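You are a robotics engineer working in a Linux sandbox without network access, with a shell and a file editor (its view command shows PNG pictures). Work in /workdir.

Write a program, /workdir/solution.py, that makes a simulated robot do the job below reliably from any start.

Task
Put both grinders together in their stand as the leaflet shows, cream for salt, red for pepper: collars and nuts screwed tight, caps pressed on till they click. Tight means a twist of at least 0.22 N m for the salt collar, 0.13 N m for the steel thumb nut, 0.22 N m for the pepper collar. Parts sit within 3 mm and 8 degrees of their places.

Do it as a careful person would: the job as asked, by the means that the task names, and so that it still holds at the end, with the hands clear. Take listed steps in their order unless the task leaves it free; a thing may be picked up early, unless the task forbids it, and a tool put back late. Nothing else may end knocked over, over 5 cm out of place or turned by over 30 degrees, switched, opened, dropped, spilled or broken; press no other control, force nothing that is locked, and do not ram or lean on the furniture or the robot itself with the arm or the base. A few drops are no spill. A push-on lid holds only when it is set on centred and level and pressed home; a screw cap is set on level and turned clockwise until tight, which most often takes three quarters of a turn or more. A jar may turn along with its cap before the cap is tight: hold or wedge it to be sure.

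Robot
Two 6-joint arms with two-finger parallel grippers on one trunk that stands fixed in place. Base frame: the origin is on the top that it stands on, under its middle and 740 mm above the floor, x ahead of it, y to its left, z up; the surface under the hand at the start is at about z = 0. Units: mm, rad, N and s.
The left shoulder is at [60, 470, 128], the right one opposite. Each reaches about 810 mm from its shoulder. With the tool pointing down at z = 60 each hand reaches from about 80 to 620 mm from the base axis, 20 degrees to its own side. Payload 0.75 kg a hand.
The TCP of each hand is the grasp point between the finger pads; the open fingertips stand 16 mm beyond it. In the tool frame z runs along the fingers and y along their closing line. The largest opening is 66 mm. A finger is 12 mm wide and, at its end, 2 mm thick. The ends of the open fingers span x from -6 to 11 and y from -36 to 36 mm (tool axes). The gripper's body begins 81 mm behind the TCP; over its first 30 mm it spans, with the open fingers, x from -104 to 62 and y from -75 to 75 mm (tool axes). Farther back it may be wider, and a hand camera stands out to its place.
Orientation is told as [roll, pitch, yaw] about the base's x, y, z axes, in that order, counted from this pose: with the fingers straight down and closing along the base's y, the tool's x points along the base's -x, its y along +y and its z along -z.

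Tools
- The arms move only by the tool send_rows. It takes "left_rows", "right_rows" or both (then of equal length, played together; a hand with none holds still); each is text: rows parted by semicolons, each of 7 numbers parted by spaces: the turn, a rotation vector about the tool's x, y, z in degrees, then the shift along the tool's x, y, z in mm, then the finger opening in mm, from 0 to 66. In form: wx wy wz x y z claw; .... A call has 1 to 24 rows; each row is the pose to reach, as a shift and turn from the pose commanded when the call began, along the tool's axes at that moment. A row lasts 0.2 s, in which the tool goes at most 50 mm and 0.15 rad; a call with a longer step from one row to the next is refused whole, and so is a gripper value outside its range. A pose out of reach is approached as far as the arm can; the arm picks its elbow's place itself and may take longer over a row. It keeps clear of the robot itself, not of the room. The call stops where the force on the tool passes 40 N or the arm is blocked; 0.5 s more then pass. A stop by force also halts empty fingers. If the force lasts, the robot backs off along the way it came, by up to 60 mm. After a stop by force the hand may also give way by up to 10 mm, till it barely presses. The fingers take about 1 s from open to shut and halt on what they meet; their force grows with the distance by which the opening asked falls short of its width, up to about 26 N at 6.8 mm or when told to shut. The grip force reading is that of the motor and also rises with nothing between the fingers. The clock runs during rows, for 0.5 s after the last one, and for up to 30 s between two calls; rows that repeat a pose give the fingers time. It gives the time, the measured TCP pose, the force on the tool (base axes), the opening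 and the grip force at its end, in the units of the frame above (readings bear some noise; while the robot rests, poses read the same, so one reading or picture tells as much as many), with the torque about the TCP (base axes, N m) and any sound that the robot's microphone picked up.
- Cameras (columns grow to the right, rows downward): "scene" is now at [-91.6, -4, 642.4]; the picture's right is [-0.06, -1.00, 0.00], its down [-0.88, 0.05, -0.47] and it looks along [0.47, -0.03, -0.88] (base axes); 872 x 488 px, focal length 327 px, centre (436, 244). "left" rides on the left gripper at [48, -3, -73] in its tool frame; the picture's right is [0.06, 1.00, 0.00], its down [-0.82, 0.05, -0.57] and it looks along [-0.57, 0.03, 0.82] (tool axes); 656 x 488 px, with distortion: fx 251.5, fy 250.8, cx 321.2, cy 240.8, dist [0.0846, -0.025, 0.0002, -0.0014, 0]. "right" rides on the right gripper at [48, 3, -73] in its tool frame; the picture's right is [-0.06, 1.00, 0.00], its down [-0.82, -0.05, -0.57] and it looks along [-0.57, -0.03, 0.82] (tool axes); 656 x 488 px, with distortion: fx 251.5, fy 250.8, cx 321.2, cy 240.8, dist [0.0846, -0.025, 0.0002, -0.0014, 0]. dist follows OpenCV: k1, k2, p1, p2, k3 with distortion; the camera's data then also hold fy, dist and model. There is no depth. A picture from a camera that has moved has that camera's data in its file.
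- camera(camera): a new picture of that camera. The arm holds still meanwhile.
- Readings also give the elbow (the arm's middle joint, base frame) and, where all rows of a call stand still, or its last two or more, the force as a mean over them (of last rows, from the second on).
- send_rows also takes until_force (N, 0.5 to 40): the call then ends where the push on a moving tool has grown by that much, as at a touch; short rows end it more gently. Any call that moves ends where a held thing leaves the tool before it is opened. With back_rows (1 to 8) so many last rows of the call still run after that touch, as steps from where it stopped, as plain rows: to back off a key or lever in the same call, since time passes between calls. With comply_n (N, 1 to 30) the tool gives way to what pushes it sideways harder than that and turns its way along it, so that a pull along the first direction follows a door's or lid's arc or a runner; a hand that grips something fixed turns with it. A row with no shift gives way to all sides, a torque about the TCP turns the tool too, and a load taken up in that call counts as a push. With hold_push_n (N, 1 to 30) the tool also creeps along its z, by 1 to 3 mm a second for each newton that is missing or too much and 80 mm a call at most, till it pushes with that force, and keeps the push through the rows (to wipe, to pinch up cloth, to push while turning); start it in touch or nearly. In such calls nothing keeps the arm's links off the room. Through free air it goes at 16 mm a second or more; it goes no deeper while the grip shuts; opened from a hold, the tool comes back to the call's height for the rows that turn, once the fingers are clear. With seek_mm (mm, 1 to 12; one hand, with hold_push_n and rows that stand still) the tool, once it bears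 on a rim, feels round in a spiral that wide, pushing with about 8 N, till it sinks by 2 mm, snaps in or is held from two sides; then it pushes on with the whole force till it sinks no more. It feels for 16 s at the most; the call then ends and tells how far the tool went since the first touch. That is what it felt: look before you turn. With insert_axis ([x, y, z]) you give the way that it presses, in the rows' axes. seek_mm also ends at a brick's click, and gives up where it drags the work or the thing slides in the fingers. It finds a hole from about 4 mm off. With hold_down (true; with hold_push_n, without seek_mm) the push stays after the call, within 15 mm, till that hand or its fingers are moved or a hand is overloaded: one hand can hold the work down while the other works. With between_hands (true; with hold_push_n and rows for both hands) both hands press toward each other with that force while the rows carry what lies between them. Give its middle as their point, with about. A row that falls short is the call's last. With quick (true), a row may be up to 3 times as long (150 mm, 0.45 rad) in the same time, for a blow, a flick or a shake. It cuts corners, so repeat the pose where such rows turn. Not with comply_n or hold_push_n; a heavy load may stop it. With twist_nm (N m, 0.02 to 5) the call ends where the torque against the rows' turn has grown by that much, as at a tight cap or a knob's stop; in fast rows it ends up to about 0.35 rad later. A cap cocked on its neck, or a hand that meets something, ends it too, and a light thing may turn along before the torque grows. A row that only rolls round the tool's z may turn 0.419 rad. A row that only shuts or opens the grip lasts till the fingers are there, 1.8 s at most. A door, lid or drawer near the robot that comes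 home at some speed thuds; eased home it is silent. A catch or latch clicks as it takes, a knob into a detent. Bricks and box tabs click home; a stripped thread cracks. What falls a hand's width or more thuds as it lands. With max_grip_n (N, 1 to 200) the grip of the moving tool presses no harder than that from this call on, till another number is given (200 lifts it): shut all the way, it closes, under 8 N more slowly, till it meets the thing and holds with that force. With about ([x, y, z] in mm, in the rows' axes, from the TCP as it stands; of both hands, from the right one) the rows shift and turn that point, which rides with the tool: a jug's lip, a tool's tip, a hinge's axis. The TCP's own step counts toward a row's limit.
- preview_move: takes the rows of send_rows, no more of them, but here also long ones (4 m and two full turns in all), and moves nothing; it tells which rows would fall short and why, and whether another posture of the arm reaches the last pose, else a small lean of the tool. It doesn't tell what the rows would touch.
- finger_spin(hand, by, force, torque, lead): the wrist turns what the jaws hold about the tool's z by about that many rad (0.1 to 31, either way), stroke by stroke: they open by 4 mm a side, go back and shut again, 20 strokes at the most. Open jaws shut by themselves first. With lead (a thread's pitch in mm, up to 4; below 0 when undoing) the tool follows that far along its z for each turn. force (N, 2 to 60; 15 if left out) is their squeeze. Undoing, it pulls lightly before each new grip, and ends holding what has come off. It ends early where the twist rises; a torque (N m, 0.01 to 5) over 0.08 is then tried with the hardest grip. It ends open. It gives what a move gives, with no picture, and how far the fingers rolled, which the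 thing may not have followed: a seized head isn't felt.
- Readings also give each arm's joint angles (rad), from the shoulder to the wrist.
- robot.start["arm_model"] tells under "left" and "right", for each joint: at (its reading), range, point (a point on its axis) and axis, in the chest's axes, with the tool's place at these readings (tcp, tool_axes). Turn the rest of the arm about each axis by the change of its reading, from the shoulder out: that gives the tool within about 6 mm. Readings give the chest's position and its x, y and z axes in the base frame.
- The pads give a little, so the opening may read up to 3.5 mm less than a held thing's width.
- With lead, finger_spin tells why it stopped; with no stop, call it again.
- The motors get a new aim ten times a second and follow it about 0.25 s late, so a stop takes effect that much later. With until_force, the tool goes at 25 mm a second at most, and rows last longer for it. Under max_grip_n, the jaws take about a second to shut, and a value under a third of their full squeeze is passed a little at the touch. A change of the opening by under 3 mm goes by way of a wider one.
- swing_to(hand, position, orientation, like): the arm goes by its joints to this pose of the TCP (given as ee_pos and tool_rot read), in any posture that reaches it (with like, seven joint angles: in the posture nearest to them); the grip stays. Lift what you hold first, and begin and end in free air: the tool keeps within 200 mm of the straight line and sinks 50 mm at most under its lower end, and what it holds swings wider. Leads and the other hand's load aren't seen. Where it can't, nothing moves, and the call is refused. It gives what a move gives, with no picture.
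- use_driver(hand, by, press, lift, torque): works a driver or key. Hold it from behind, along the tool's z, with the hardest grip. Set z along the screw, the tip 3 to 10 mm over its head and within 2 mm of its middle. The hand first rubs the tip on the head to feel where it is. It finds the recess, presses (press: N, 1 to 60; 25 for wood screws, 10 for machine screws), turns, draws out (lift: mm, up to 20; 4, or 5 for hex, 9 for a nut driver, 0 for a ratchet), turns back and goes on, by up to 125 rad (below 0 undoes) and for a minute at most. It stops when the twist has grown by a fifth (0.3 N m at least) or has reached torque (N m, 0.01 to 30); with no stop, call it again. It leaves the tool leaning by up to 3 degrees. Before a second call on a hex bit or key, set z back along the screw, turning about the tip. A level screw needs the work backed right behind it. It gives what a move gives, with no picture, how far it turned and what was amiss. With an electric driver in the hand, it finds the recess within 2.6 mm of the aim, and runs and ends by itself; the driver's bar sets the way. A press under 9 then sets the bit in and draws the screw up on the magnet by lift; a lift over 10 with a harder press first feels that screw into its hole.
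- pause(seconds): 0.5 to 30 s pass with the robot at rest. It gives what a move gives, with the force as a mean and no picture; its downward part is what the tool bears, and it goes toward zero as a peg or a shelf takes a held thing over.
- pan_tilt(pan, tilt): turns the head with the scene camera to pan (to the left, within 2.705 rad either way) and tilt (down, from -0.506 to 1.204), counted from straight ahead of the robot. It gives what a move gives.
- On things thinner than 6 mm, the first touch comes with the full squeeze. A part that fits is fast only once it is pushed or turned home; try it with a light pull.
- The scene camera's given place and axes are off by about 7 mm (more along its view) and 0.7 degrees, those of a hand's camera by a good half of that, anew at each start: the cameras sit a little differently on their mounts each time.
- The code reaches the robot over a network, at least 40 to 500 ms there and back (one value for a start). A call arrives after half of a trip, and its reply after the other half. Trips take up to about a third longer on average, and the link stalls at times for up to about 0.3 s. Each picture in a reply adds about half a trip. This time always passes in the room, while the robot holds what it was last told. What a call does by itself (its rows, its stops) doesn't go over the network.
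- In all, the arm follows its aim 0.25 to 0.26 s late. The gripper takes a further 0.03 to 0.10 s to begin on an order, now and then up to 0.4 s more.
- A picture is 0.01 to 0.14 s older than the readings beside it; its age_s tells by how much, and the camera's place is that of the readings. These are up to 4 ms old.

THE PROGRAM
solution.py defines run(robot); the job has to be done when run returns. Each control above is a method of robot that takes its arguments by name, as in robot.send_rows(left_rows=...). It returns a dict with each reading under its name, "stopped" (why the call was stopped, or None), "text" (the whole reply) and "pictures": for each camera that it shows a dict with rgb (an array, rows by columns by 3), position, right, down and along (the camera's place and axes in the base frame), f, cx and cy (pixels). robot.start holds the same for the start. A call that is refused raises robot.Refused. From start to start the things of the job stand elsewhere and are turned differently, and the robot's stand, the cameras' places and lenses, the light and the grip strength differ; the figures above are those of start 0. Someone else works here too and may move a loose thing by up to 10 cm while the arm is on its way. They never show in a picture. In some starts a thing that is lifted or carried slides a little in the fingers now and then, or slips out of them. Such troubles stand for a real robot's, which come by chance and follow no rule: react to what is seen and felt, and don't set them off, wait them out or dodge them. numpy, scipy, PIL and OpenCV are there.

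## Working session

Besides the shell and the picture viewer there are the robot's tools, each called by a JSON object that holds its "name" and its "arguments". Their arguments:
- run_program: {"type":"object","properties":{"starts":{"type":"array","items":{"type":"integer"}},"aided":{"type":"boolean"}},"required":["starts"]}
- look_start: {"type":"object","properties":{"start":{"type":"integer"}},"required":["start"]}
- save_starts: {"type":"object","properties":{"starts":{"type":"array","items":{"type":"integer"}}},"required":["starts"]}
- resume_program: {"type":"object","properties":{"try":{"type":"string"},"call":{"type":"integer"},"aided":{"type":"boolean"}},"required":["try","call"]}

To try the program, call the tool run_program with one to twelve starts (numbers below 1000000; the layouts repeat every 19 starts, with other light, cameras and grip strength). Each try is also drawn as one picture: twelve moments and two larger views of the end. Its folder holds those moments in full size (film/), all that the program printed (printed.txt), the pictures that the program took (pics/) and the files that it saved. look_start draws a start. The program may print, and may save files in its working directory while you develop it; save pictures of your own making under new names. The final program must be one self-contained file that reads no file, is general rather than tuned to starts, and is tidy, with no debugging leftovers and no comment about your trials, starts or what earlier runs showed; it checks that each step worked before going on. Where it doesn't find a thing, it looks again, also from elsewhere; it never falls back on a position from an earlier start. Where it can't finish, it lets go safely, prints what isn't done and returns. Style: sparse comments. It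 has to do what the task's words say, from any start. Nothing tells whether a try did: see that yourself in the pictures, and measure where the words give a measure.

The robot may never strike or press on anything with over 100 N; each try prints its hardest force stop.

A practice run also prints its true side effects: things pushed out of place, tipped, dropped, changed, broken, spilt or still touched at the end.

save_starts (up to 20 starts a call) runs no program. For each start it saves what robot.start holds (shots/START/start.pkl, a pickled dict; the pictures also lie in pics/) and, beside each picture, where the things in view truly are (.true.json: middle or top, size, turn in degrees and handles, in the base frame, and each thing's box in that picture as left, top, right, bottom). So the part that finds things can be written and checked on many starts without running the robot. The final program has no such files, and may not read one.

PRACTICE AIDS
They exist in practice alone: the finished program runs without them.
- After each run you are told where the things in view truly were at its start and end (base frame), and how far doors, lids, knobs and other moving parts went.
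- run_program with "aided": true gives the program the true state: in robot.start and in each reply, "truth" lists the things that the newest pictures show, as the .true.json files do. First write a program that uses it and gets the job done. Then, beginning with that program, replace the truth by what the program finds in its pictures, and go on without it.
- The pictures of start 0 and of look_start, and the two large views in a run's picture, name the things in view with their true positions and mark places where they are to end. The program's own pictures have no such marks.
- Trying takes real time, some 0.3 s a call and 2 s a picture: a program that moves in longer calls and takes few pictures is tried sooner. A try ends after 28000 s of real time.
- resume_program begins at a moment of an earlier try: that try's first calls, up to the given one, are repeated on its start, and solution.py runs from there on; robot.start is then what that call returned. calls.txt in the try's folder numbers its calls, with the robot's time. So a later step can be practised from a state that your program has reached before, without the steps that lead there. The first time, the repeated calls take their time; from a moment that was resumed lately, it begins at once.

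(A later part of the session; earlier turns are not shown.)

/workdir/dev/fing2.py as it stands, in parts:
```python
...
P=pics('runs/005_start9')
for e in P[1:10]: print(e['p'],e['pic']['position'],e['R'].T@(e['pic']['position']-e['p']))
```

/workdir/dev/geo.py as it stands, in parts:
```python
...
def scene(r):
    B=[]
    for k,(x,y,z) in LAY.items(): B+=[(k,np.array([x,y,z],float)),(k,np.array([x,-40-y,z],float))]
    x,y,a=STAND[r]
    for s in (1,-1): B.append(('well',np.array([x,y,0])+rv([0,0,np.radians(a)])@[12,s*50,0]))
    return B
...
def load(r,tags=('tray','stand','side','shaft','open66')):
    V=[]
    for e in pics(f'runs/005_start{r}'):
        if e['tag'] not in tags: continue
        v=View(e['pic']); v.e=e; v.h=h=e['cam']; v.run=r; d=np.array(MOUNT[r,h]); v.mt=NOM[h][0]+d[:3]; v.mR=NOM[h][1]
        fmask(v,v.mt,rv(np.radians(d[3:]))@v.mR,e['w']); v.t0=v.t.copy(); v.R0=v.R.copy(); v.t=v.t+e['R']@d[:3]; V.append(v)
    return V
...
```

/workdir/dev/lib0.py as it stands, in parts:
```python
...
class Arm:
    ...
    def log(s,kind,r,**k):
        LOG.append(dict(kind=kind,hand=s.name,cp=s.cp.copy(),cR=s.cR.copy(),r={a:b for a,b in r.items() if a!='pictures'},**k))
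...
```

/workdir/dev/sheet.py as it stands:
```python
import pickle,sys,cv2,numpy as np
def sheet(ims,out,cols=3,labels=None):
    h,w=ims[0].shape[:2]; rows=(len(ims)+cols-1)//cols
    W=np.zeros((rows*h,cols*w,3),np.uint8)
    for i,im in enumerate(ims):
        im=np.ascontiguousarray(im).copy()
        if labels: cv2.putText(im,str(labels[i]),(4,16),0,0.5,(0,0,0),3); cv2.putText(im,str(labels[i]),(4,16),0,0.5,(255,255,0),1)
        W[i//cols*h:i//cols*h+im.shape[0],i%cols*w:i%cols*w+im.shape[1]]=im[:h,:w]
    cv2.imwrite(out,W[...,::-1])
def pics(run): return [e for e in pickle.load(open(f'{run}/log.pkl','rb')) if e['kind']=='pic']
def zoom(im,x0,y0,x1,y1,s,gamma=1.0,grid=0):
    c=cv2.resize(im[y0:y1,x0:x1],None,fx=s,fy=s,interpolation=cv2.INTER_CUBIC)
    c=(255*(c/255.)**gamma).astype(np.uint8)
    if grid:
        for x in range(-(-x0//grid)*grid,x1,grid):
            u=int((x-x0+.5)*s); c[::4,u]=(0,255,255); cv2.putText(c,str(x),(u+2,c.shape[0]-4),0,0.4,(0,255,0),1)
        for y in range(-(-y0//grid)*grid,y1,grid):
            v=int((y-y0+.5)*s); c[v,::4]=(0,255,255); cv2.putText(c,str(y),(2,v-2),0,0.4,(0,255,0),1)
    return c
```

```bash
mkdir -p /workdir/src && cd /workdir && cat > src/a_vision.py <<'E'
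"""Assembles the salt and the pepper grinder in their stand, in the leaflet's order.

Every part is a body of revolution, so it is found and measured by fitting its outline to the
hand cameras' pictures. The same fits calibrate the arms, whose readings are some degrees off.
Units: mm, rad, N. Poses are 4 x 4 matrices in the base frame.
"""
import cv2
import numpy as np
from scipy.optimize import linear_sum_assignment
from scipy.spatial.transform import Rotation

cv2.setNumThreads(1)
X, Y, Z = np.eye(3)
DOWN = np.diag([-1., 1, -1])
norm = np.linalg.norm

# Edge circles (radius, height) and solid tubes (inner radius, outer radius, bottom, top).
SHAPES = {
    'well': ([(32.9, 12), (32.8, 29.5), (26.9, 28), (26.9, 12.3)], [(27, 32.8, 12, 29.5)]),
    'jar': ([(26, .8), (26, 59.5), (16.8, 77.8)], [(0, 26, 0, 59.5), (0, 16.8, 59.5, 78)]),
    'seal': ([(24.4, 3.5), (18.1, 3.3)], [(18.1, 24.4, 0, 3.5)]),
    'collar': ([(25.3, 0), (25.4, 16.2), (20.5, 20.5), (16.3, 20.3), (2.2, 60.8)],
               [(0, 25.35, 0, 16.2), (16.3, 20.5, 16.2, 20.4), (0, 2.85, 16.2, 60.8)]),
    'spring': ([(5.6, 1), (5.6, 9), (4.1, 9.5)], [(4.1, 5.7, 0, 9.6)]),
    'ring': ([(14.9, 0), (15, 12.6), (9.1, 12.2)], [(9.1, 15, 0, 12.6)]),
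    'cone': ([(8.6, 13.4), (3.8, 13.2)], [(3.8, 8.6, 7, 13.4)]),
    'head': ([(25.35, 0), (24.7, 30.4), (16.3, 34), (14.2, 34), (3.2, 29.8)],
             [(3.2, 25.35, 0, 30), (14.2, 16.3, 30, 34)]),
    'washer': ([(8.9, 3.8), (3.7, 3.8)], [(3.7, 8.9, 0, 3.9)]),
    'nut': ([(10.5, .5), (10.4, 10.1), (3.15, 10.2)], [(3.15, 10.3, 0, 10.2)]),
    'cap': ([(20.4, 0), (20.5, 19.7)], [(0, 20.5, 0, 19.7), (0, 18.7, 19.7, 22.3)]),
}
# Hues as log(red / green), log(blue / green), and how far they may stray.
HUES = {'cream': (.08, -.17, .3), 'red': (1., -.15, .5), 'orange': (.8, -.8, .45), 'grey': (.02, 0, .3),
        'wood': (.42, -.4, .33), 'salt': (.2, -.07, .3), 'pepper': (.08, -.1, .35)}

# Given place and axes of each hand's camera in its tool frame.
MOUNTS = {'left': ([48, -3, -73], [[.058, -.8167, -.5742], [.9983, .0475, .0334], [0, -.5751, .8181]]),
          'right': ([48, 3, -72.3], [[-.0608, -.8166, -.574], [.9981, -.0498, -.0349], [0, -.575, .8181]])}
# Corners of a finger in the tool frame, y counted from half the opening; the first two are its tip.
FINGER = np.array([[8.16, .23, 17.52], [-1.79, -.14, 16.47], [-24.4, 6.24, -44.53], [-26, 8, -56], [0, 60, -70],
                   [28, 60, -42], [28, 22, -42], [17.95, 24.97, -34.6]])
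TIP = 17.


def turn(vector):
    return cv2.Rodrigues(np.asarray(vector, float))[0]


def turn_of(R):
    return Rotation.from_matrix(R).as_rotvec()


def pose(position=(0, 0, 0), R=np.eye(3)):
    T = np.eye(4)
    T[:3, :3], T[:3, 3] = R, position
    return T


def inverse(T):
    return pose(-T[:3, :3].T @ T[:3, 3], T[:3, :3].T)


def apply(T, points):
    return points @ T[:3, :3].T + T[:3, 3]


def gap(T, origin):
    """Shift and turn, in base axes, that lead from origin to T."""
    return np.r_[T[:3, 3] - origin[:3, 3], turn_of(T[:3, :3] @ origin[:3, :3].T)]


def moved(T, step):
    return pose(T[:3, 3] + step[:3], turn(step[3:]) @ T[:3, :3])


def shifted(T, shift):
    return pose(T[:3, 3] + shift, T[:3, :3])


def grid(*axes):
    return np.stack(np.meshgrid(*axes, indexing='ij'), -1).reshape(-1, len(axes)).astype(float)


def span(reach, step):
    n = int(round(reach / step))
    return np.arange(-n, n + 1) * step


class Body:
    """A part: the middle of its foot and its axis."""

    def __init__(self, kind, hue, at=(0, 0, 0), axis=Z):
        self.kind, self.hue, self.at, self.axis = kind, hue, np.array(at, float), np.array(axis, float)
        self.circles, self.tubes = SHAPES[kind]
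        self.radius = max(tube[1] for tube in self.tubes)
        self.height = max(tube[3] for tube in self.tubes)

    def copy(self, at=None, axis=None):
        return Body(self.kind, self.hue, self.at if at is None else at, self.axis if axis is None else axis)

    def carried(self, T):
        return self.copy(apply(T, self.at), T[:3, :3] @ self.axis)

    def point(self, height):
        return self.at + height * self.axis

    def spokes(self, angles):
        u = np.cross(self.axis, X if abs(self.axis[0]) < .9 else Y)
        u /= norm(u)
        return np.outer(np.cos(angles), u) + np.outer(np.sin(angles), np.cross(self.axis, u))


def hidden(points, eye, bodies):
    """Which points a body screens from the eye."""
    out = np.zeros(len(points), bool)
    rays = eye - points
    for body in bodies:
        rel = points - body.at
        z, dz = rel @ body.axis, rays @ body.axis
        dz = np.where(abs(dz) < 1e-6, 1e-6, dz)
        r, dr = rel - np.outer(z, body.axis), rays - np.outer(dz, body.axis)
        a, b, c = (dr * dr).sum(1) + 1e-9, (r * dr).sum(1), (r * r).sum(1)
        for inner, outer, bottom, top in body.tubes:
            ta, tb = (bottom + .4 - z) / dz, (top - .4 - z) / dz
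            t0, t1 = np.maximum(np.minimum(ta, tb), 0), np.minimum(np.maximum(ta, tb), 1)
            near, first, last = ((a * t + 2 * b) * t + c for t in (np.clip(-b / a, t0, t1), t0, t1))
            out |= (t1 > t0) & (near < (outer - .4) ** 2) & (np.maximum(first, last) > (inner and inner + .4) ** 2)
    return out


class View:
    """A picture with the pose of its camera."""

    def __init__(self, picture):
        self.given = pose(picture['position'],
                          Rotation.from_matrix(np.c_[picture['right'], picture['down'], picture['along']]).as_matrix())
        self.T = self.given
        self.focal = np.array([picture['f'], picture.get('fy', picture['f'])])
        self.centre = np.array([picture['cx'], picture['cy']])
        self.lens = picture.get('dist', np.zeros(5))[:4]
        self.image = cv2.GaussianBlur(picture['rgb'], (0, 0), .6)
        self.mask = np.ones(self.image.shape[:2], np.uint8)
        self.mask[5:-5, 5:-5] = 0
        soft = cv2.GaussianBlur(picture['rgb'].astype(np.float32), (0, 0), 1.1)
        gx, gy = cv2.Sobel(soft, -1, 1, 0, scale=1 / 8), cv2.Sobel(soft, -1, 0, 1, scale=1 / 8)
        xx, yy, xy = (gx * gx).sum(2), (gy * gy).sum(2), (gx * gy).sum(2)
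        self.grain = max(float(np.sqrt(np.median(xx + yy))), .6)
        # Direction of the edges as a doubled angle, its length saturating with contrast.
        self.flow = (np.dstack([xx - yy, 2 * xy]) / (xx + yy + (4 * self.grain) ** 2)[..., None] * 127 + 128).astype(np.uint8)

    @property
    def eye(self):
        return self.T[:3, 3]

    def pixels(self, local):
        z = np.maximum(local[..., 2], 1)
        x, y = local[..., 0] / z, local[..., 1] / z
        k1, k2, p1, p2 = self.lens
        rr = np.minimum(x * x + y * y, 2.8)
        bulge = 1 + rr * (k1 + rr * k2)
        return np.stack([x * bulge + 2 * p1 * x * y + p2 * (rr + 2 * x * x),
                         y * bulge + 2 * p2 * x * y + p1 * (rr + 2 * y * y)], -1) * self.focal + self.centre

    def project(self, points):
        return self.pixels((points - self.eye) @ self.T[:3, :3])

    def shows(self, uv):
        uv = np.clip(uv, 0, np.array(self.mask.shape[::-1]) - 1).astype(int)
        return self.mask[uv[..., 1], uv[..., 0]] == 0

    def sample(self, uv, image=None):
        """Values at a two-dimensional array of pixels."""
        image = self.image if image is None else image
        return cv2.remap(image, uv.astype(np.float32), None, cv2.INTER_LINEAR, borderMode=cv2.BORDER_REPLICATE).astype(np.float32)

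    def mask_fingers(self, mount, opening):
        cover = np.zeros_like(self.mask)
        for side in (-1, 1):
            corners = (FINGER + Y * opening / 2) * [1, side, 1]
            rim = np.concatenate([np.linspace(a, b, 8) for a, b in zip(corners, np.roll(corners, -1, 0))])
            cv2.fillPoly(cover, [self.pixels(apply(inverse(mount), rim)).round().astype(np.int32)], 1)
        self.mask |= cv2.dilate(cover, np.ones((7, 7), np.uint8))
        self.mask[380:] = 1

    def outline(self, bodies, others=(), pitch=3., clip=True):
        """Visible edge points of the bodies and the edges' directions there."""
        points, tangents = [], []
        for body in bodies:
            sight = self.eye - body.point(body.height / 2)
            density = self.focal[0] / norm(sight) / pitch
            for radius, height in body.circles:
                n = int(np.clip(2 * np.pi * radius * density, 8, 240 / pitch))
                spokes = body.spokes(np.arange(n) * 2 * np.pi / n)
                points.append(body.point(height) + radius * spokes)
                tangents.append(np.cross(body.axis, spokes))
            aside = sight - (sight @ body.axis) * body.axis
            far = norm(aside)
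            for _, radius, bottom, top in body.tubes:
                n = min(int((top - bottom - 2) * density * far / norm(sight)), 20)
                if far > 1.3 * radius and n > 1:
                    for side in (-1, 1):
                        spoke = turn(body.axis * side * np.arccos(radius / far)) @ aside / far
                        points.append(body.at + radius * spoke + np.outer(np.linspace(bottom + 1, top - 1, n), body.axis))
                        tangents.append(np.tile(body.axis, (n, 1)))
        points, tangents = np.concatenate(points), np.concatenate(tangents)
        keep = ~hidden(points, self.eye, [*bodies, *others])
        if clip:
            keep &= self.shows(self.project(points))
        return points[keep], tangents[keep]

    def normals(self, points, tangents):
        uv = self.project(points)
        along = self.project(points + .05 * tangents) - uv
        along /= norm(along, axis=1)[:, None] + 1e-9
        return uv, along, along[:, ::-1] * [1, -1]

    def agreement(self, points, tangents, shifts):
        """For each shift of the points: how well the picture's edges follow them, and how many show."""
        if not len(points):
            return np.zeros((2, len(shifts)))
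        nx, ny = self.normals(points, tangents)[2].T
        R = self.T[:3, :3]
        uv = self.pixels(((points - self.eye) @ R).astype(np.float32) + (shifts @ R).astype(np.float32)[:, None])
        flow, seen = (self.sample(uv, self.flow) - 127.5) / 127, self.shows(uv)
        return np.array([((flow[..., 0] * (nx * nx - ny * ny) + flow[..., 1] * 2 * nx * ny) * seen).sum(1), seen.sum(1)])

    def edges(self, points, tangents, reach):
        """Pixels from each point to the edge beside it, that edge's weight, and pixels per mm."""
        uv, along, across = self.normals(points, tangents)
        steps = np.arange(-reach - 1.5, reach + 1.6, .5)
        line = uv[:, None] + steps[:, None] * across[:, None]
        profile = sum(self.sample(line + k * along[:, None]) for k in (-1.2, 0, 1.2)) / 3
        slope, steps = norm(profile[:, 4:] - profile[:, :-4], axis=2) / 2, steps[2:-2]
        peaks = (slope[:, 1:-1] >= slope[:, :-2]) & (slope[:, 1:-1] > slope[:, 2:])
        k = np.argmax(peaks * np.sqrt(slope[:, 1:-1]) * np.exp(-(steps[1:-1] / reach) ** 2), 1) + 1
        a, b, c = (slope[np.arange(len(k)), k + i] for i in (-1, 0, 1))
        offset = steps[k] + np.clip(.25 * (a - c) / np.minimum(a - 2 * b + c, -1e-6), -.5, .5)
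        rate = np.stack([((self.project(points + .05 * e) - uv) * across).sum(1) / .05 for e in (X, Y, Z)], 1)
        return offset, np.clip(b / self.grain / 6 - .2, 0, 1) * peaks.any(1), rate

    def colour(self, body):
        """Median colour of the body's widest upper face, or None where it is out of sight."""
        inner, outer, _, top = max(body.tubes, key=lambda tube: tube[1])
        inner = max([inner] + [tube[1] for tube in body.tubes if tube[3] > top and tube[1] < outer - 3])
        spokes = body.spokes(np.arange(24) * np.pi / 12)
        uv = self.project(body.point(top) + (inner + outer) / 2 * spokes)
        uv = uv[self.shows(uv)]
        return np.median(self.sample(uv[None])[0], 0) + 4 if len(uv) > 3 else None


def off_colour(views, body):
    """0 where the body shows its own hue, growing with the difference."""
    colours = [c for c in (view.colour(body) for view in views) if c is not None]
    if not colours:
        return 1.
    r, g, b = np.median(colours, 0)
    red, blue, slack = HUES[body.hue]
    return max(np.hypot(np.log(r / g) - red, np.log(b / g) - blue) / slack - 1, 0)


def match(views, bodies, shifts, others=(), pitch=4.):
    """Score, up to 1, of the bodies at each of these shifts."""
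    total = sum(view.agreement(*view.outline(bodies, others, pitch, clip=False), shifts) for view in views)
    return total[0] / (np.maximum(total[1], .6 * total[1].max()) + 8)


def fit(views, bodies, spread, lean=1e-4, others=(), reaches=(3, 2, 2, 1.5, 1.5), start=np.zeros(3)):
    """Moves the bodies as one onto the pictures' edges, starting from the shift `start`.

    spread (mm, three values or a covariance) and lean (rad) tell how far they may be off.
    Returns the new bodies, the share of their outline that was found, and the information on the shift.
    """
    prior = np.eye(6) / lean ** 2
    prior[:3, :3] = np.linalg.inv(spread) if np.ndim(spread) == 2 else np.diag(1. / np.square(spread))
    pivot = bodies[0].point(bodies[0].height / 2)
    state, found, H = np.r_[start, 0, 0, 0.], 0., np.zeros((6, 6))

    def placed():
        T = moved(pose(pivot), state) @ pose(-pivot)
        return [body.carried(T) for body in bodies]

    for reach in reaches:
        rows = []
        for view in views:
            points, tangents = view.outline(placed(), others)
            if len(points):
                offset, weight, rate = view.edges(points, tangents, reach)
                rows.append(np.c_[offset, weight, rate, np.cross(points - pivot - state[:3], rate)])
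        if not rows:
            return bodies, 0., H[:3, :3]
        rows = np.concatenate(rows)
        offset, weight, A, step = rows[:, 0], rows[:, 1], rows[:, 2:], np.zeros(6)
        for _ in range(3):
            w = weight / (1 + ((offset - A @ step) / (reach / 3)) ** 2)
            H = A.T @ (A * w[:, None])
            step = np.linalg.solve(H + prior, A.T @ (w * offset) - prior @ state)
        state = state + step
        found = (weight * np.exp(-.5 * ((offset - A @ step) / .7) ** 2)).sum() / (len(rows) + 6)
    return placed(), found, H[:3, :3]


def sight(views, body, reach, depth=0., others=()):
    """Looks for the body within reach of where it is thought to be; returns it, its score and information."""
    step = float(np.clip(reach / 10, 1, 2))
    shifts = grid(span(reach, step), span(reach, step), [-depth, 0, depth] if depth > 3 else [0])
    start = shifts[np.argmax(match(views, [body], shifts, others))]
    (body,), score, information = fit(views, [body], (reach, reach, max(depth, .2)), others=others, start=start)
    return body, score - off_colour(views, body), information


def search(views, body, low, high, levels, others=(), count=4):
    """The likeliest places of the body within a rectangle, best first, as (score, body)."""
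    step = 1.5 if body.radius < 12 else 2.5
    shifts = grid(span(21, step), span(21, step), [0])
    peaks = []
    for at in grid(*(np.arange(a + 20, b + 20, 42) for a, b in zip(low, high)), levels):
        near = [view for view in views if view.shows(view.project(at + grid([-20, 20], [-20, 20], [0]))).any()]
        if near:
            scores = match(near, [body.copy(at)], shifts, pitch=5)
            peak = body.copy(at + shifts[scores.argmax()])
            if all(norm((peak.at - other.at)[:2]) > .8 * (body.radius + other.radius) for other in others):
                peaks.append((scores.max() - off_colour(near, peak), peak))
    found = []
    for _, peak in sorted(peaks, key=lambda item: -item[0]):
        if all(norm((peak.at - other.at)[:2]) > body.radius for _, other in found):
            (peak,), score, _ = fit(views, [peak], (3, 3, 8), others=others)
            found.append((score - off_colour(views, peak), peak))
            if len(found) == count:
                break
    return sorted(found, key=lambda item: -item[0])


def find_mount(view, mount, opening):
    """The camera's true pose in the tool frame, from the edges of the fingers in its picture."""
    points, tangents, dark = [], [], []
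    for side in (-1, 1):
        corners = (FINGER + Y * opening / 2) * [1, side, 1]
        for a, b, shares in ((0, 1, np.linspace(.2, .8, 8)), (1, 2, np.linspace(.05, .9, 30)), (0, 7, np.linspace(.05, .85, 20))):
            edge = corners[b] - corners[a]
            points += [corners[a] + share * edge for share in shares]
            tangents += [edge / norm(edge)] * len(shares)
            dark += [side if b == 7 else -side] * len(shares)
    points, tangents = np.array(points), np.array(tangents)
    view.T = mount
    light, across = np.log(view.image.sum(2, dtype=np.float32) + 30), 1.5 * view.normals(points, tangents)[2]
    shifts = grid(span(9, .75), span(9, .75), span(10.5, .75))
    uv = view.project(points - shifts[:, None])
    contrast = (view.sample(uv + across, light) - view.sample(uv - across, light)) * dark
    state = np.r_[shifts[np.clip(contrast, -.3, .3).mean(1).argmax()], 0, 0, 0]
    prior = np.diag([1 / 3 ** 2] * 3 + [1 / .004 ** 2] * 3)
    for reach in (3, 2, 2, 1.5, 1.5):
        view.T = moved(mount, state)
        offset, weight, rate = view.edges(points, tangents, reach)
        A = -np.c_[rate, np.cross(points - view.eye, rate)]
        w = 4 * weight / (1 + (4 * offset / reach) ** 2)
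        state = state + np.linalg.solve(A.T @ (A * w[:, None]) + prior, A.T @ (w * offset) - prior @ state)
    return moved(mount, state), np.mean((abs(offset) < .8) & (weight > .3))
E
cat > dev/tv.py <<'E'
import os; os.environ['OPENBLAS_NUM_THREADS']='1'
import sys,time,pickle; sys.path.insert(0,'dev'); sys.path.insert(0,'src')
from a_vision import *
from sheet import *
np.set_printoptions(precision=2,suppress=True,linewidth=170)
def nom(h): t,R=MOUNTS[h]; return pose(t,Rotation.from_matrix(R).as_matrix())
def overlay(v,bodies,s=2,others=()):
    im=cv2.resize(v.image,None,fx=s,fy=s,interpolation=cv2.INTER_CUBIC)
    for b in bodies:
        for u in v.project(v.outline([b],[o for o in list(bodies)+list(others) if o is not b])[0]): cv2.circle(im,tuple(((u+.5)*s).astype(int)),1,(0,255,0),-1)
    return im
if __name__=='__main__':
  import geo
  for r in (9,1,17):
    P=pics(f'runs/005_start{r}'); B=geo.scene(r)
    for h,s in (('left',1),('right',-1)):
        E=[e for e in P if e['cam']==h]; t=time.time()
        m,q=find_mount(View(E[0]['pic']),nom(h),66); print(r,h,gap(m,nom(h))*[1,1,1,57,57,57],q,geo.MOUNT[r,h][:3],round(time.time()-t,2))
        for e in [e for e in E if e['tag']=='tray' and e['p'][2]>150 and e['p'][0]>170][:2]:
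            v=View(e['pic']); v.mask_fingers(m,66); v.T=v.given@inverse(nom(h))@m; t=time.time(); out=[]
            for k in ('jar','collar','head','seal','cap','ring','well'):
                hue={'jar':'salt' if s>0 else 'pepper','seal':'orange','ring':'grey','well':'wood'}.get(k,'cream' if s>0 else 'red')
                f=search([v],Body(k,hue),(0,-130 if s>0 else -450),(340,420 if s>0 else 100),[4])
                tr=[p for kk,p in B if kk==k]
                out.append(k+' '+' '.join(f'{sc:.2f}@{min(norm((b.at-p)[:2]) for p in tr):.0f}' for sc,b in f[:2]))
            print('   ',' | '.join(out),round(time.time()-t,1),round(v.grain,2))
E
python3 dev/tv.py
```

```text
9 left [-3.57 -1.54 -1.15 -0.02  0.1  -0.08] 0.9741379310344828 [-3.53, -1.54, -1.16] 0.51
    jar 0.27@152 0.23@86 | collar 0.71@5 0.45@73 | head 0.67@6 0.50@82 | seal 0.64@7 0.21@331 | cap 0.71@8 0.49@85 | ring 0.40@141 0.40@119 | well 0.69@13 0.19@49 1.2 1.38
    jar 0.49@6 0.26@152 | collar 0.70@6 0.45@73 | head 0.69@6 0.44@82 | seal 0.33@306 0.22@248 | cap 0.40@89 0.35@166 | ring 0.41@11 0.36@146 | well 0.61@12 0.58@13 1.2 1.61
9 right [-1.66  3.52  3.19 -0.04 -0.04  0.22] 0.9827586206896551 [-1.52, 3.52, 3.13] 0.45
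    jar 0.63@9 0.37@87 | collar 0.76@7 0.39@80 | head 0.78@6 0.64@81 | seal 0.86@9 0.37@312 | cap 0.74@9 0.50@95 | ring 0.41@23 0.34@111 | well 0.61@12 0.40@236 1.3 1.39
    jar 0.63@9 0.27@82 | collar 0.73@8 0.39@74 | head 0.74@7 0.64@82 | seal 0.77@10 0.35@274 | cap 0.65@8 0.51@92 | ring 0.73@8 0.37@249 | well 0.52@17 0.42@16 1.2 1.64
1 left [ 0.17 -1.71  5.36 -0.1  -0.08 -0.13] 1.0 [0.23, -1.7, 5.42] 0.44
    jar 0.24@125 0.24@146 | collar 0.61@17 0.49@73 | head 0.68@16 0.52@85 | seal 0.57@24 0.18@337 | cap 0.67@20 0.50@102 | ring 0.86@20 0.44@130 | well 0.38@19 0.22@91 1.2 1.36
    jar 0.45@27 0.24@308 | collar 0.50@73 0.43@28 | head 0.67@17 0.48@85 | seal 0.39@298 0.19@289 | cap 0.61@20 0.47@130 | ring 0.72@20 0.47@137 | well 0.40@360 0.27@317 1.2 1.53
1 right [ 1.03 -0.27  3.66  0.17 -0.1  -0.09] 1.0 [1.1, -0.36, 3.67] 0.44
    jar 0.77@10 0.31@94 | collar 0.83@6 0.43@82 | head 0.80@3 0.65@76 | seal 0.89@10 0.29@242 | cap 0.75@7 0.47@87 | ring 0.40@240 0.33@57 | well 0.65@11 0.31@304 1.3 1.46
    jar 0.68@11 0.33@84 | collar 0.78@7 0.45@79 | head 0.79@4 0.65@79 | seal 0.84@12 0.24@291 | cap 0.77@9 0.60@97 | ring 0.78@8 0.39@243 | well 0.64@15 0.54@9 1.2 1.61
17 left [-3.89  0.31  1.14 -0.13  0.21  0.07] 1.0 [-3.8, 0.35, 1.08] 0.47
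    jar 0.30@269 0.29@156 | collar 0.71@7 0.52@78 | head 0.79@7 0.53@76 | seal 0.80@9 -0.21@319 | cap 0.77@8 0.57@97 | ring 0.57@8 0.43@124 | well 0.53@5 0.19@168 1.4 1.2
    jar 0.49@12 0.45@339 | collar 0.76@10 0.45@79 | head 0.78@9 0.50@129 | seal -0.30@337 -0.37@271 | cap 0.75@11 0.41@100 | ring 0.66@10 0.50@123 | well 0.39@42 0.33@46 1.2 1.25
17 right [-2.79 -1.13  6.32 -0.07 -0.28 -0.21] 0.9827586206896551 [-2.66, -1.23, 6.29] 0.4
    jar 0.42@19 0.38@230 | collar 0.75@16 0.41@73 | head 0.67@89 0.61@17 | seal 0.32@20 -0.17@132 | cap 0.67@14 0.55@100 | ring 0.64@16 0.35@55 | well 0.60@18 0.28@103 1.3 1.05
    jar 0.52@15 0.33@51 | collar 0.71@14 0.45@69 | head 0.66@15 0.66@90 | seal -0.17@260 -0.25@319 | cap 0.72@12 0.55@98 | ring 0.76@13 0.33@258 | well 0.57@19 0.27@52 1.2 1.1
```

```bash
cd /workdir && cat >> src/a_vision.py <<'E'


def identify(views, bodies, low, high, levels, others=(), least=.3):
    """Searches for several bodies at once, so that each place goes to the one that fits it best."""
    places, table = [], {}
    for i, body in enumerate(bodies):
        for score, found in search(views, body, low, high, levels, others):
            j = next((j for j, place in enumerate(places) if norm((place.at - found.at)[:2]) < place.radius + 5), len(places))
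            if j == len(places):
                places.append(found)
            if score > table.get((i, j), (least,))[0]:
                table[i, j] = score, found
    gains = np.zeros((len(bodies), len(places)))
    for key, (score, _) in table.items():
        gains[key] = score - least
    chosen = dict(zip(*linear_sum_assignment(gains, maximize=True)))
    return [table.get((i, chosen.get(i)), (0, None)) for i in range(len(bodies))]
E
cat > /tmp/a.py <<'E'
import sys; sys.path.insert(0,'dev')
from tv import *
import json
NM={'jar':'jar','collar':'collar','head':'head','seal':'seal','cap':'cap','ring':'ring burr','well':'stand'}
ims=[]
for s in range(19):
    d=pickle.load(open(f'shots/{s}/start.pkl','rb')); v=View(d['pictures']['scene']); T=json.load(open(f'shots/{s}/pics/000_scene.true.json'))
    if s==0: print(str(T)[:400])
    T=T['things'] if isinstance(T,dict) else T
    out=[];t=time.time();allb=[]
    for sd in (1,-1):
        bs=[Body(k,{'jar':'salt' if sd>0 else 'pepper','seal':'orange','ring':'grey'}.get(k,'cream' if sd>0 else 'red')) for k in ('jar','collar','head','seal','cap','ring')]
        for b0,(sc,b) in zip(bs,identify([v],bs,(0,40 if sd>0 else -440),(350,420 if sd>0 else -60),[4])):
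            tr=[np.array(x['middle']) for x in T if NM[b0.kind] in x['name'] and (b0.kind!='jar' or 'seal' not in x['name']) and (x['middle'][1]>0)==(sd>0)]
            out.append(f'{sc:.2f}@'+(f'{norm((b.at-tr[0])[:2]):<3.0f}' if tr and b else '-  '))
            if b: allb.append(b)
    f=search([v],Body('well','wood'),(50,-200),(350,200),[0]); allb+=[b for _,b in f[:2]]
    print(f'{s:2}',*out,'|',*[f'{sc:.2f}' for sc,b in f],round(norm(f[0][1].at-f[1][1].at)),round(time.time()-t,1))
    ims.append(overlay(v,allb,1.5)[230:600,300:1000])
sheet(ims[:15],'pics/a.png',3)
E
python3 /tmp/a.py
```

```text
{'time_s': 0.0, 'things': [{'name': 'grinder stand', 'centre': [167.0, -5.0, 15.0], 'size': [200.0, 110.0, 30.0], 'yaw': -93.0, 'tilt': 0, 'foot_top_z': [0.0, 30.0], 'box': [379, 252, 478, 303]}, {'name': 'rock salt jar', 'centre': [243.0, 328.0, 43.0], 'size': [52.0, 52.0, 78.0], 'yaw': -88.0, 'tilt': 0, 'foot_top_z': [4.0, 82.0], 'box': [250, 228, 288, 263]}, {'name': 'jar seal', 'centre': [148.Traceback (most recent call last):
  File "/tmp/a.py", line 14, in <module>
    tr=[np.array(x['middle']) for x in T if NM[b0.kind] in x['name'] and (b0.kind!='jar' or 'seal' not in x['name']) and (x['middle'][1]>0)==(sd>0)]
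                                                                                                                          ~^^^^^^^^^^
KeyError: 'middle'
```

```bash
cd /workdir && sed -i "s/'middle'/'centre'/g; /if s==0/d" /tmp/a.py && python3 /tmp/a.py; python3 - <<'E'
import json,glob
S={}
for f in glob.glob('/workdir/shots/*/pics/*.true.json'):
    for x in json.load(open(f))['things']: S[x['name']]=(x['size'],x['foot_top_z'])
for k in S: print(k,S[k])
E
```

```text
 0 0.60@292 0.69@9   0.74@9   0.58@12  0.76@-   0.74@10  0.61@308 0.68@-   0.79@10  0.82@11  0.75@-   0.74@10  | 0.78 0.77 0.39 0.37 103 1.8
 1 0.56@16  0.59@15  0.77@14  0.84@15  0.74@-   0.67@15  0.64@16  0.58@-   0.72@14  0.76@19  0.75@-   0.71@13  | 0.78 0.75 0.21 0.07 103 2.5
 2 0.58@13  0.61@11  0.66@10  0.68@15  0.76@-   0.67@11  0.68@9   0.49@-   0.61@9   0.78@9   0.72@-   0.63@12  | 0.75 0.74 0.40 0.22 104 1.8
 3 0.50@292 0.59@12  0.77@11  0.80@14  0.72@-   0.68@11  0.57@306 0.67@-   0.79@7   0.81@6   0.81@-   0.70@6   | 0.74 0.73 0.36 0.33 104 1.8
 4 0.50@284 0.61@5   0.73@4   0.73@6   0.71@5   0.64@4   0.62@300 0.56@-   0.71@0   0.60@6   0.73@-   0.62@2   | 0.74 0.69 0.23 0.23 104 1.8
 5 0.61@9   0.68@8   0.74@8   0.80@10  0.70@7   0.67@7   0.70@3   0.63@-   0.68@5   0.79@2   0.77@-   0.68@5   | 0.77 0.72 0.37 0.30 104 1.8
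 6 0.49@18  0.42@25  0.73@15  0.69@20  0.68@-   0.65@13  0.55@293 0.56@-   0.73@11  0.81@8   0.78@-   0.68@8   | 0.75 0.69 0.34 0.20 104 1.9
 7 0.56@4   0.67@4   0.76@4   0.81@6   0.73@3   0.65@4   0.61@292 0.59@-   0.78@6   0.80@7   0.78@-   0.65@5   | 0.77 0.76 0.31 0.28 103 1.8
 8 0.64@18  0.59@18  0.73@15  0.43@20  0.67@16  0.62@14  0.64@9   0.53@-   0.78@10  0.53@9   0.77@-   0.64@9   | 0.74 0.65 0.33 0.20 105 1.9
 9 0.66@16  0.65@13  0.53@80  0.60@16  0.74@-   0.62@12  0.65@12  0.59@-   0.69@9   0.72@11  0.78@-   0.65@9   | 0.75 0.71 0.20 -0.02 105 2.4
10 0.00@-   0.58@9   0.78@8   0.81@7   0.68@8   0.67@9   0.57@278 0.64@-   0.78@6   0.81@10  0.76@-   0.65@8   | 0.73 0.72 0.37 0.22 103 2.0
11 0.50@4   0.69@6   0.76@6   0.84@10  0.74@-   0.72@6   0.59@285 0.73@-   0.78@5   0.84@4   0.80@-   0.69@6   | 0.78 0.74 0.39 0.30 104 2.0
12 0.35@19  0.57@9   0.75@8   0.68@12  0.70@7   0.60@7   0.60@310 0.53@-   0.59@11  0.66@11  0.74@-   0.63@10  | 0.73 0.72 0.31 0.28 103 1.8
13 0.68@10  0.64@10  0.68@10  0.80@11  0.76@-   0.69@10  0.67@11  0.56@-   0.68@9   0.83@6   0.77@-   0.72@11  | 0.75 0.74 0.20 -0.02 104 1.9
14 0.65@9   0.67@9   0.75@9   0.83@7   0.74@-   0.68@10  0.64@16  0.65@-   0.79@13  0.76@20  0.82@-   0.69@14  | 0.77 0.77 0.38 0.03 104 2.0
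15 0.48@11  0.64@11  0.68@11  0.81@10  0.74@-   0.62@9   0.41@15  0.60@-   0.71@12  0.81@11  0.73@-   0.67@11  | 0.75 0.71 0.27 0.27 103 2.0
16 0.60@5   0.53@1   0.44@1   0.57@8   0.63@-   0.54@3   0.63@2   0.54@-   0.67@2   0.76@4   0.80@-   0.59@1   | 0.71 0.67 0.24 0.19 104 2.0
17 0.37@7   0.70@10  0.77@12  0.82@6   0.74@-   0.65@9   0.47@24  0.60@-   0.67@19  0.83@18  0.65@-   0.66@17  | 0.76 0.71 0.32 0.19 102 2.0
18 0.56@10  0.65@13  0.70@13  0.65@9   0.76@-   0.66@12  0.59@284 0.46@-   0.77@13  0.83@12  0.76@-   0.68@12  | 0.73 0.72 0.32 0.21 103 2.0
grinder stand ([200.0, 110.0, 30.0], [0.0, 30.0])
rock salt jar ([52.0, 52.0, 78.0], [4.0, 82.0])
jar seal ([47.0, 47.0, 4.0], [11.0, 15.0])
burr spring ([11.0, 11.0, 10.0], [4.0, 14.0])
ring burr ([29.0, 29.0, 13.0], [4.0, 17.0])
cone burr ([16.0, 16.0, 14.0], [4.0, 18.0])
salt twist head ([50.0, 51.0, 34.0], [4.0, 39.0])
nylon washer ([17.0, 17.0, 4.0], [11.0, 15.0])
peppercorn jar ([52.0, 52.0, 78.0], [4.0, 82.0])
pepper twist head ([50.0, 51.0, 34.0], [4.0, 39.0])
salt collar ([51.0, 51.0, 61.0], [4.0, 65.0])
steel thumb nut ([20.0, 21.0, 11.0], [4.0, 15.0])
salt dust cap ([41.0, 41.0, 22.0], [4.0, 26.0])
```

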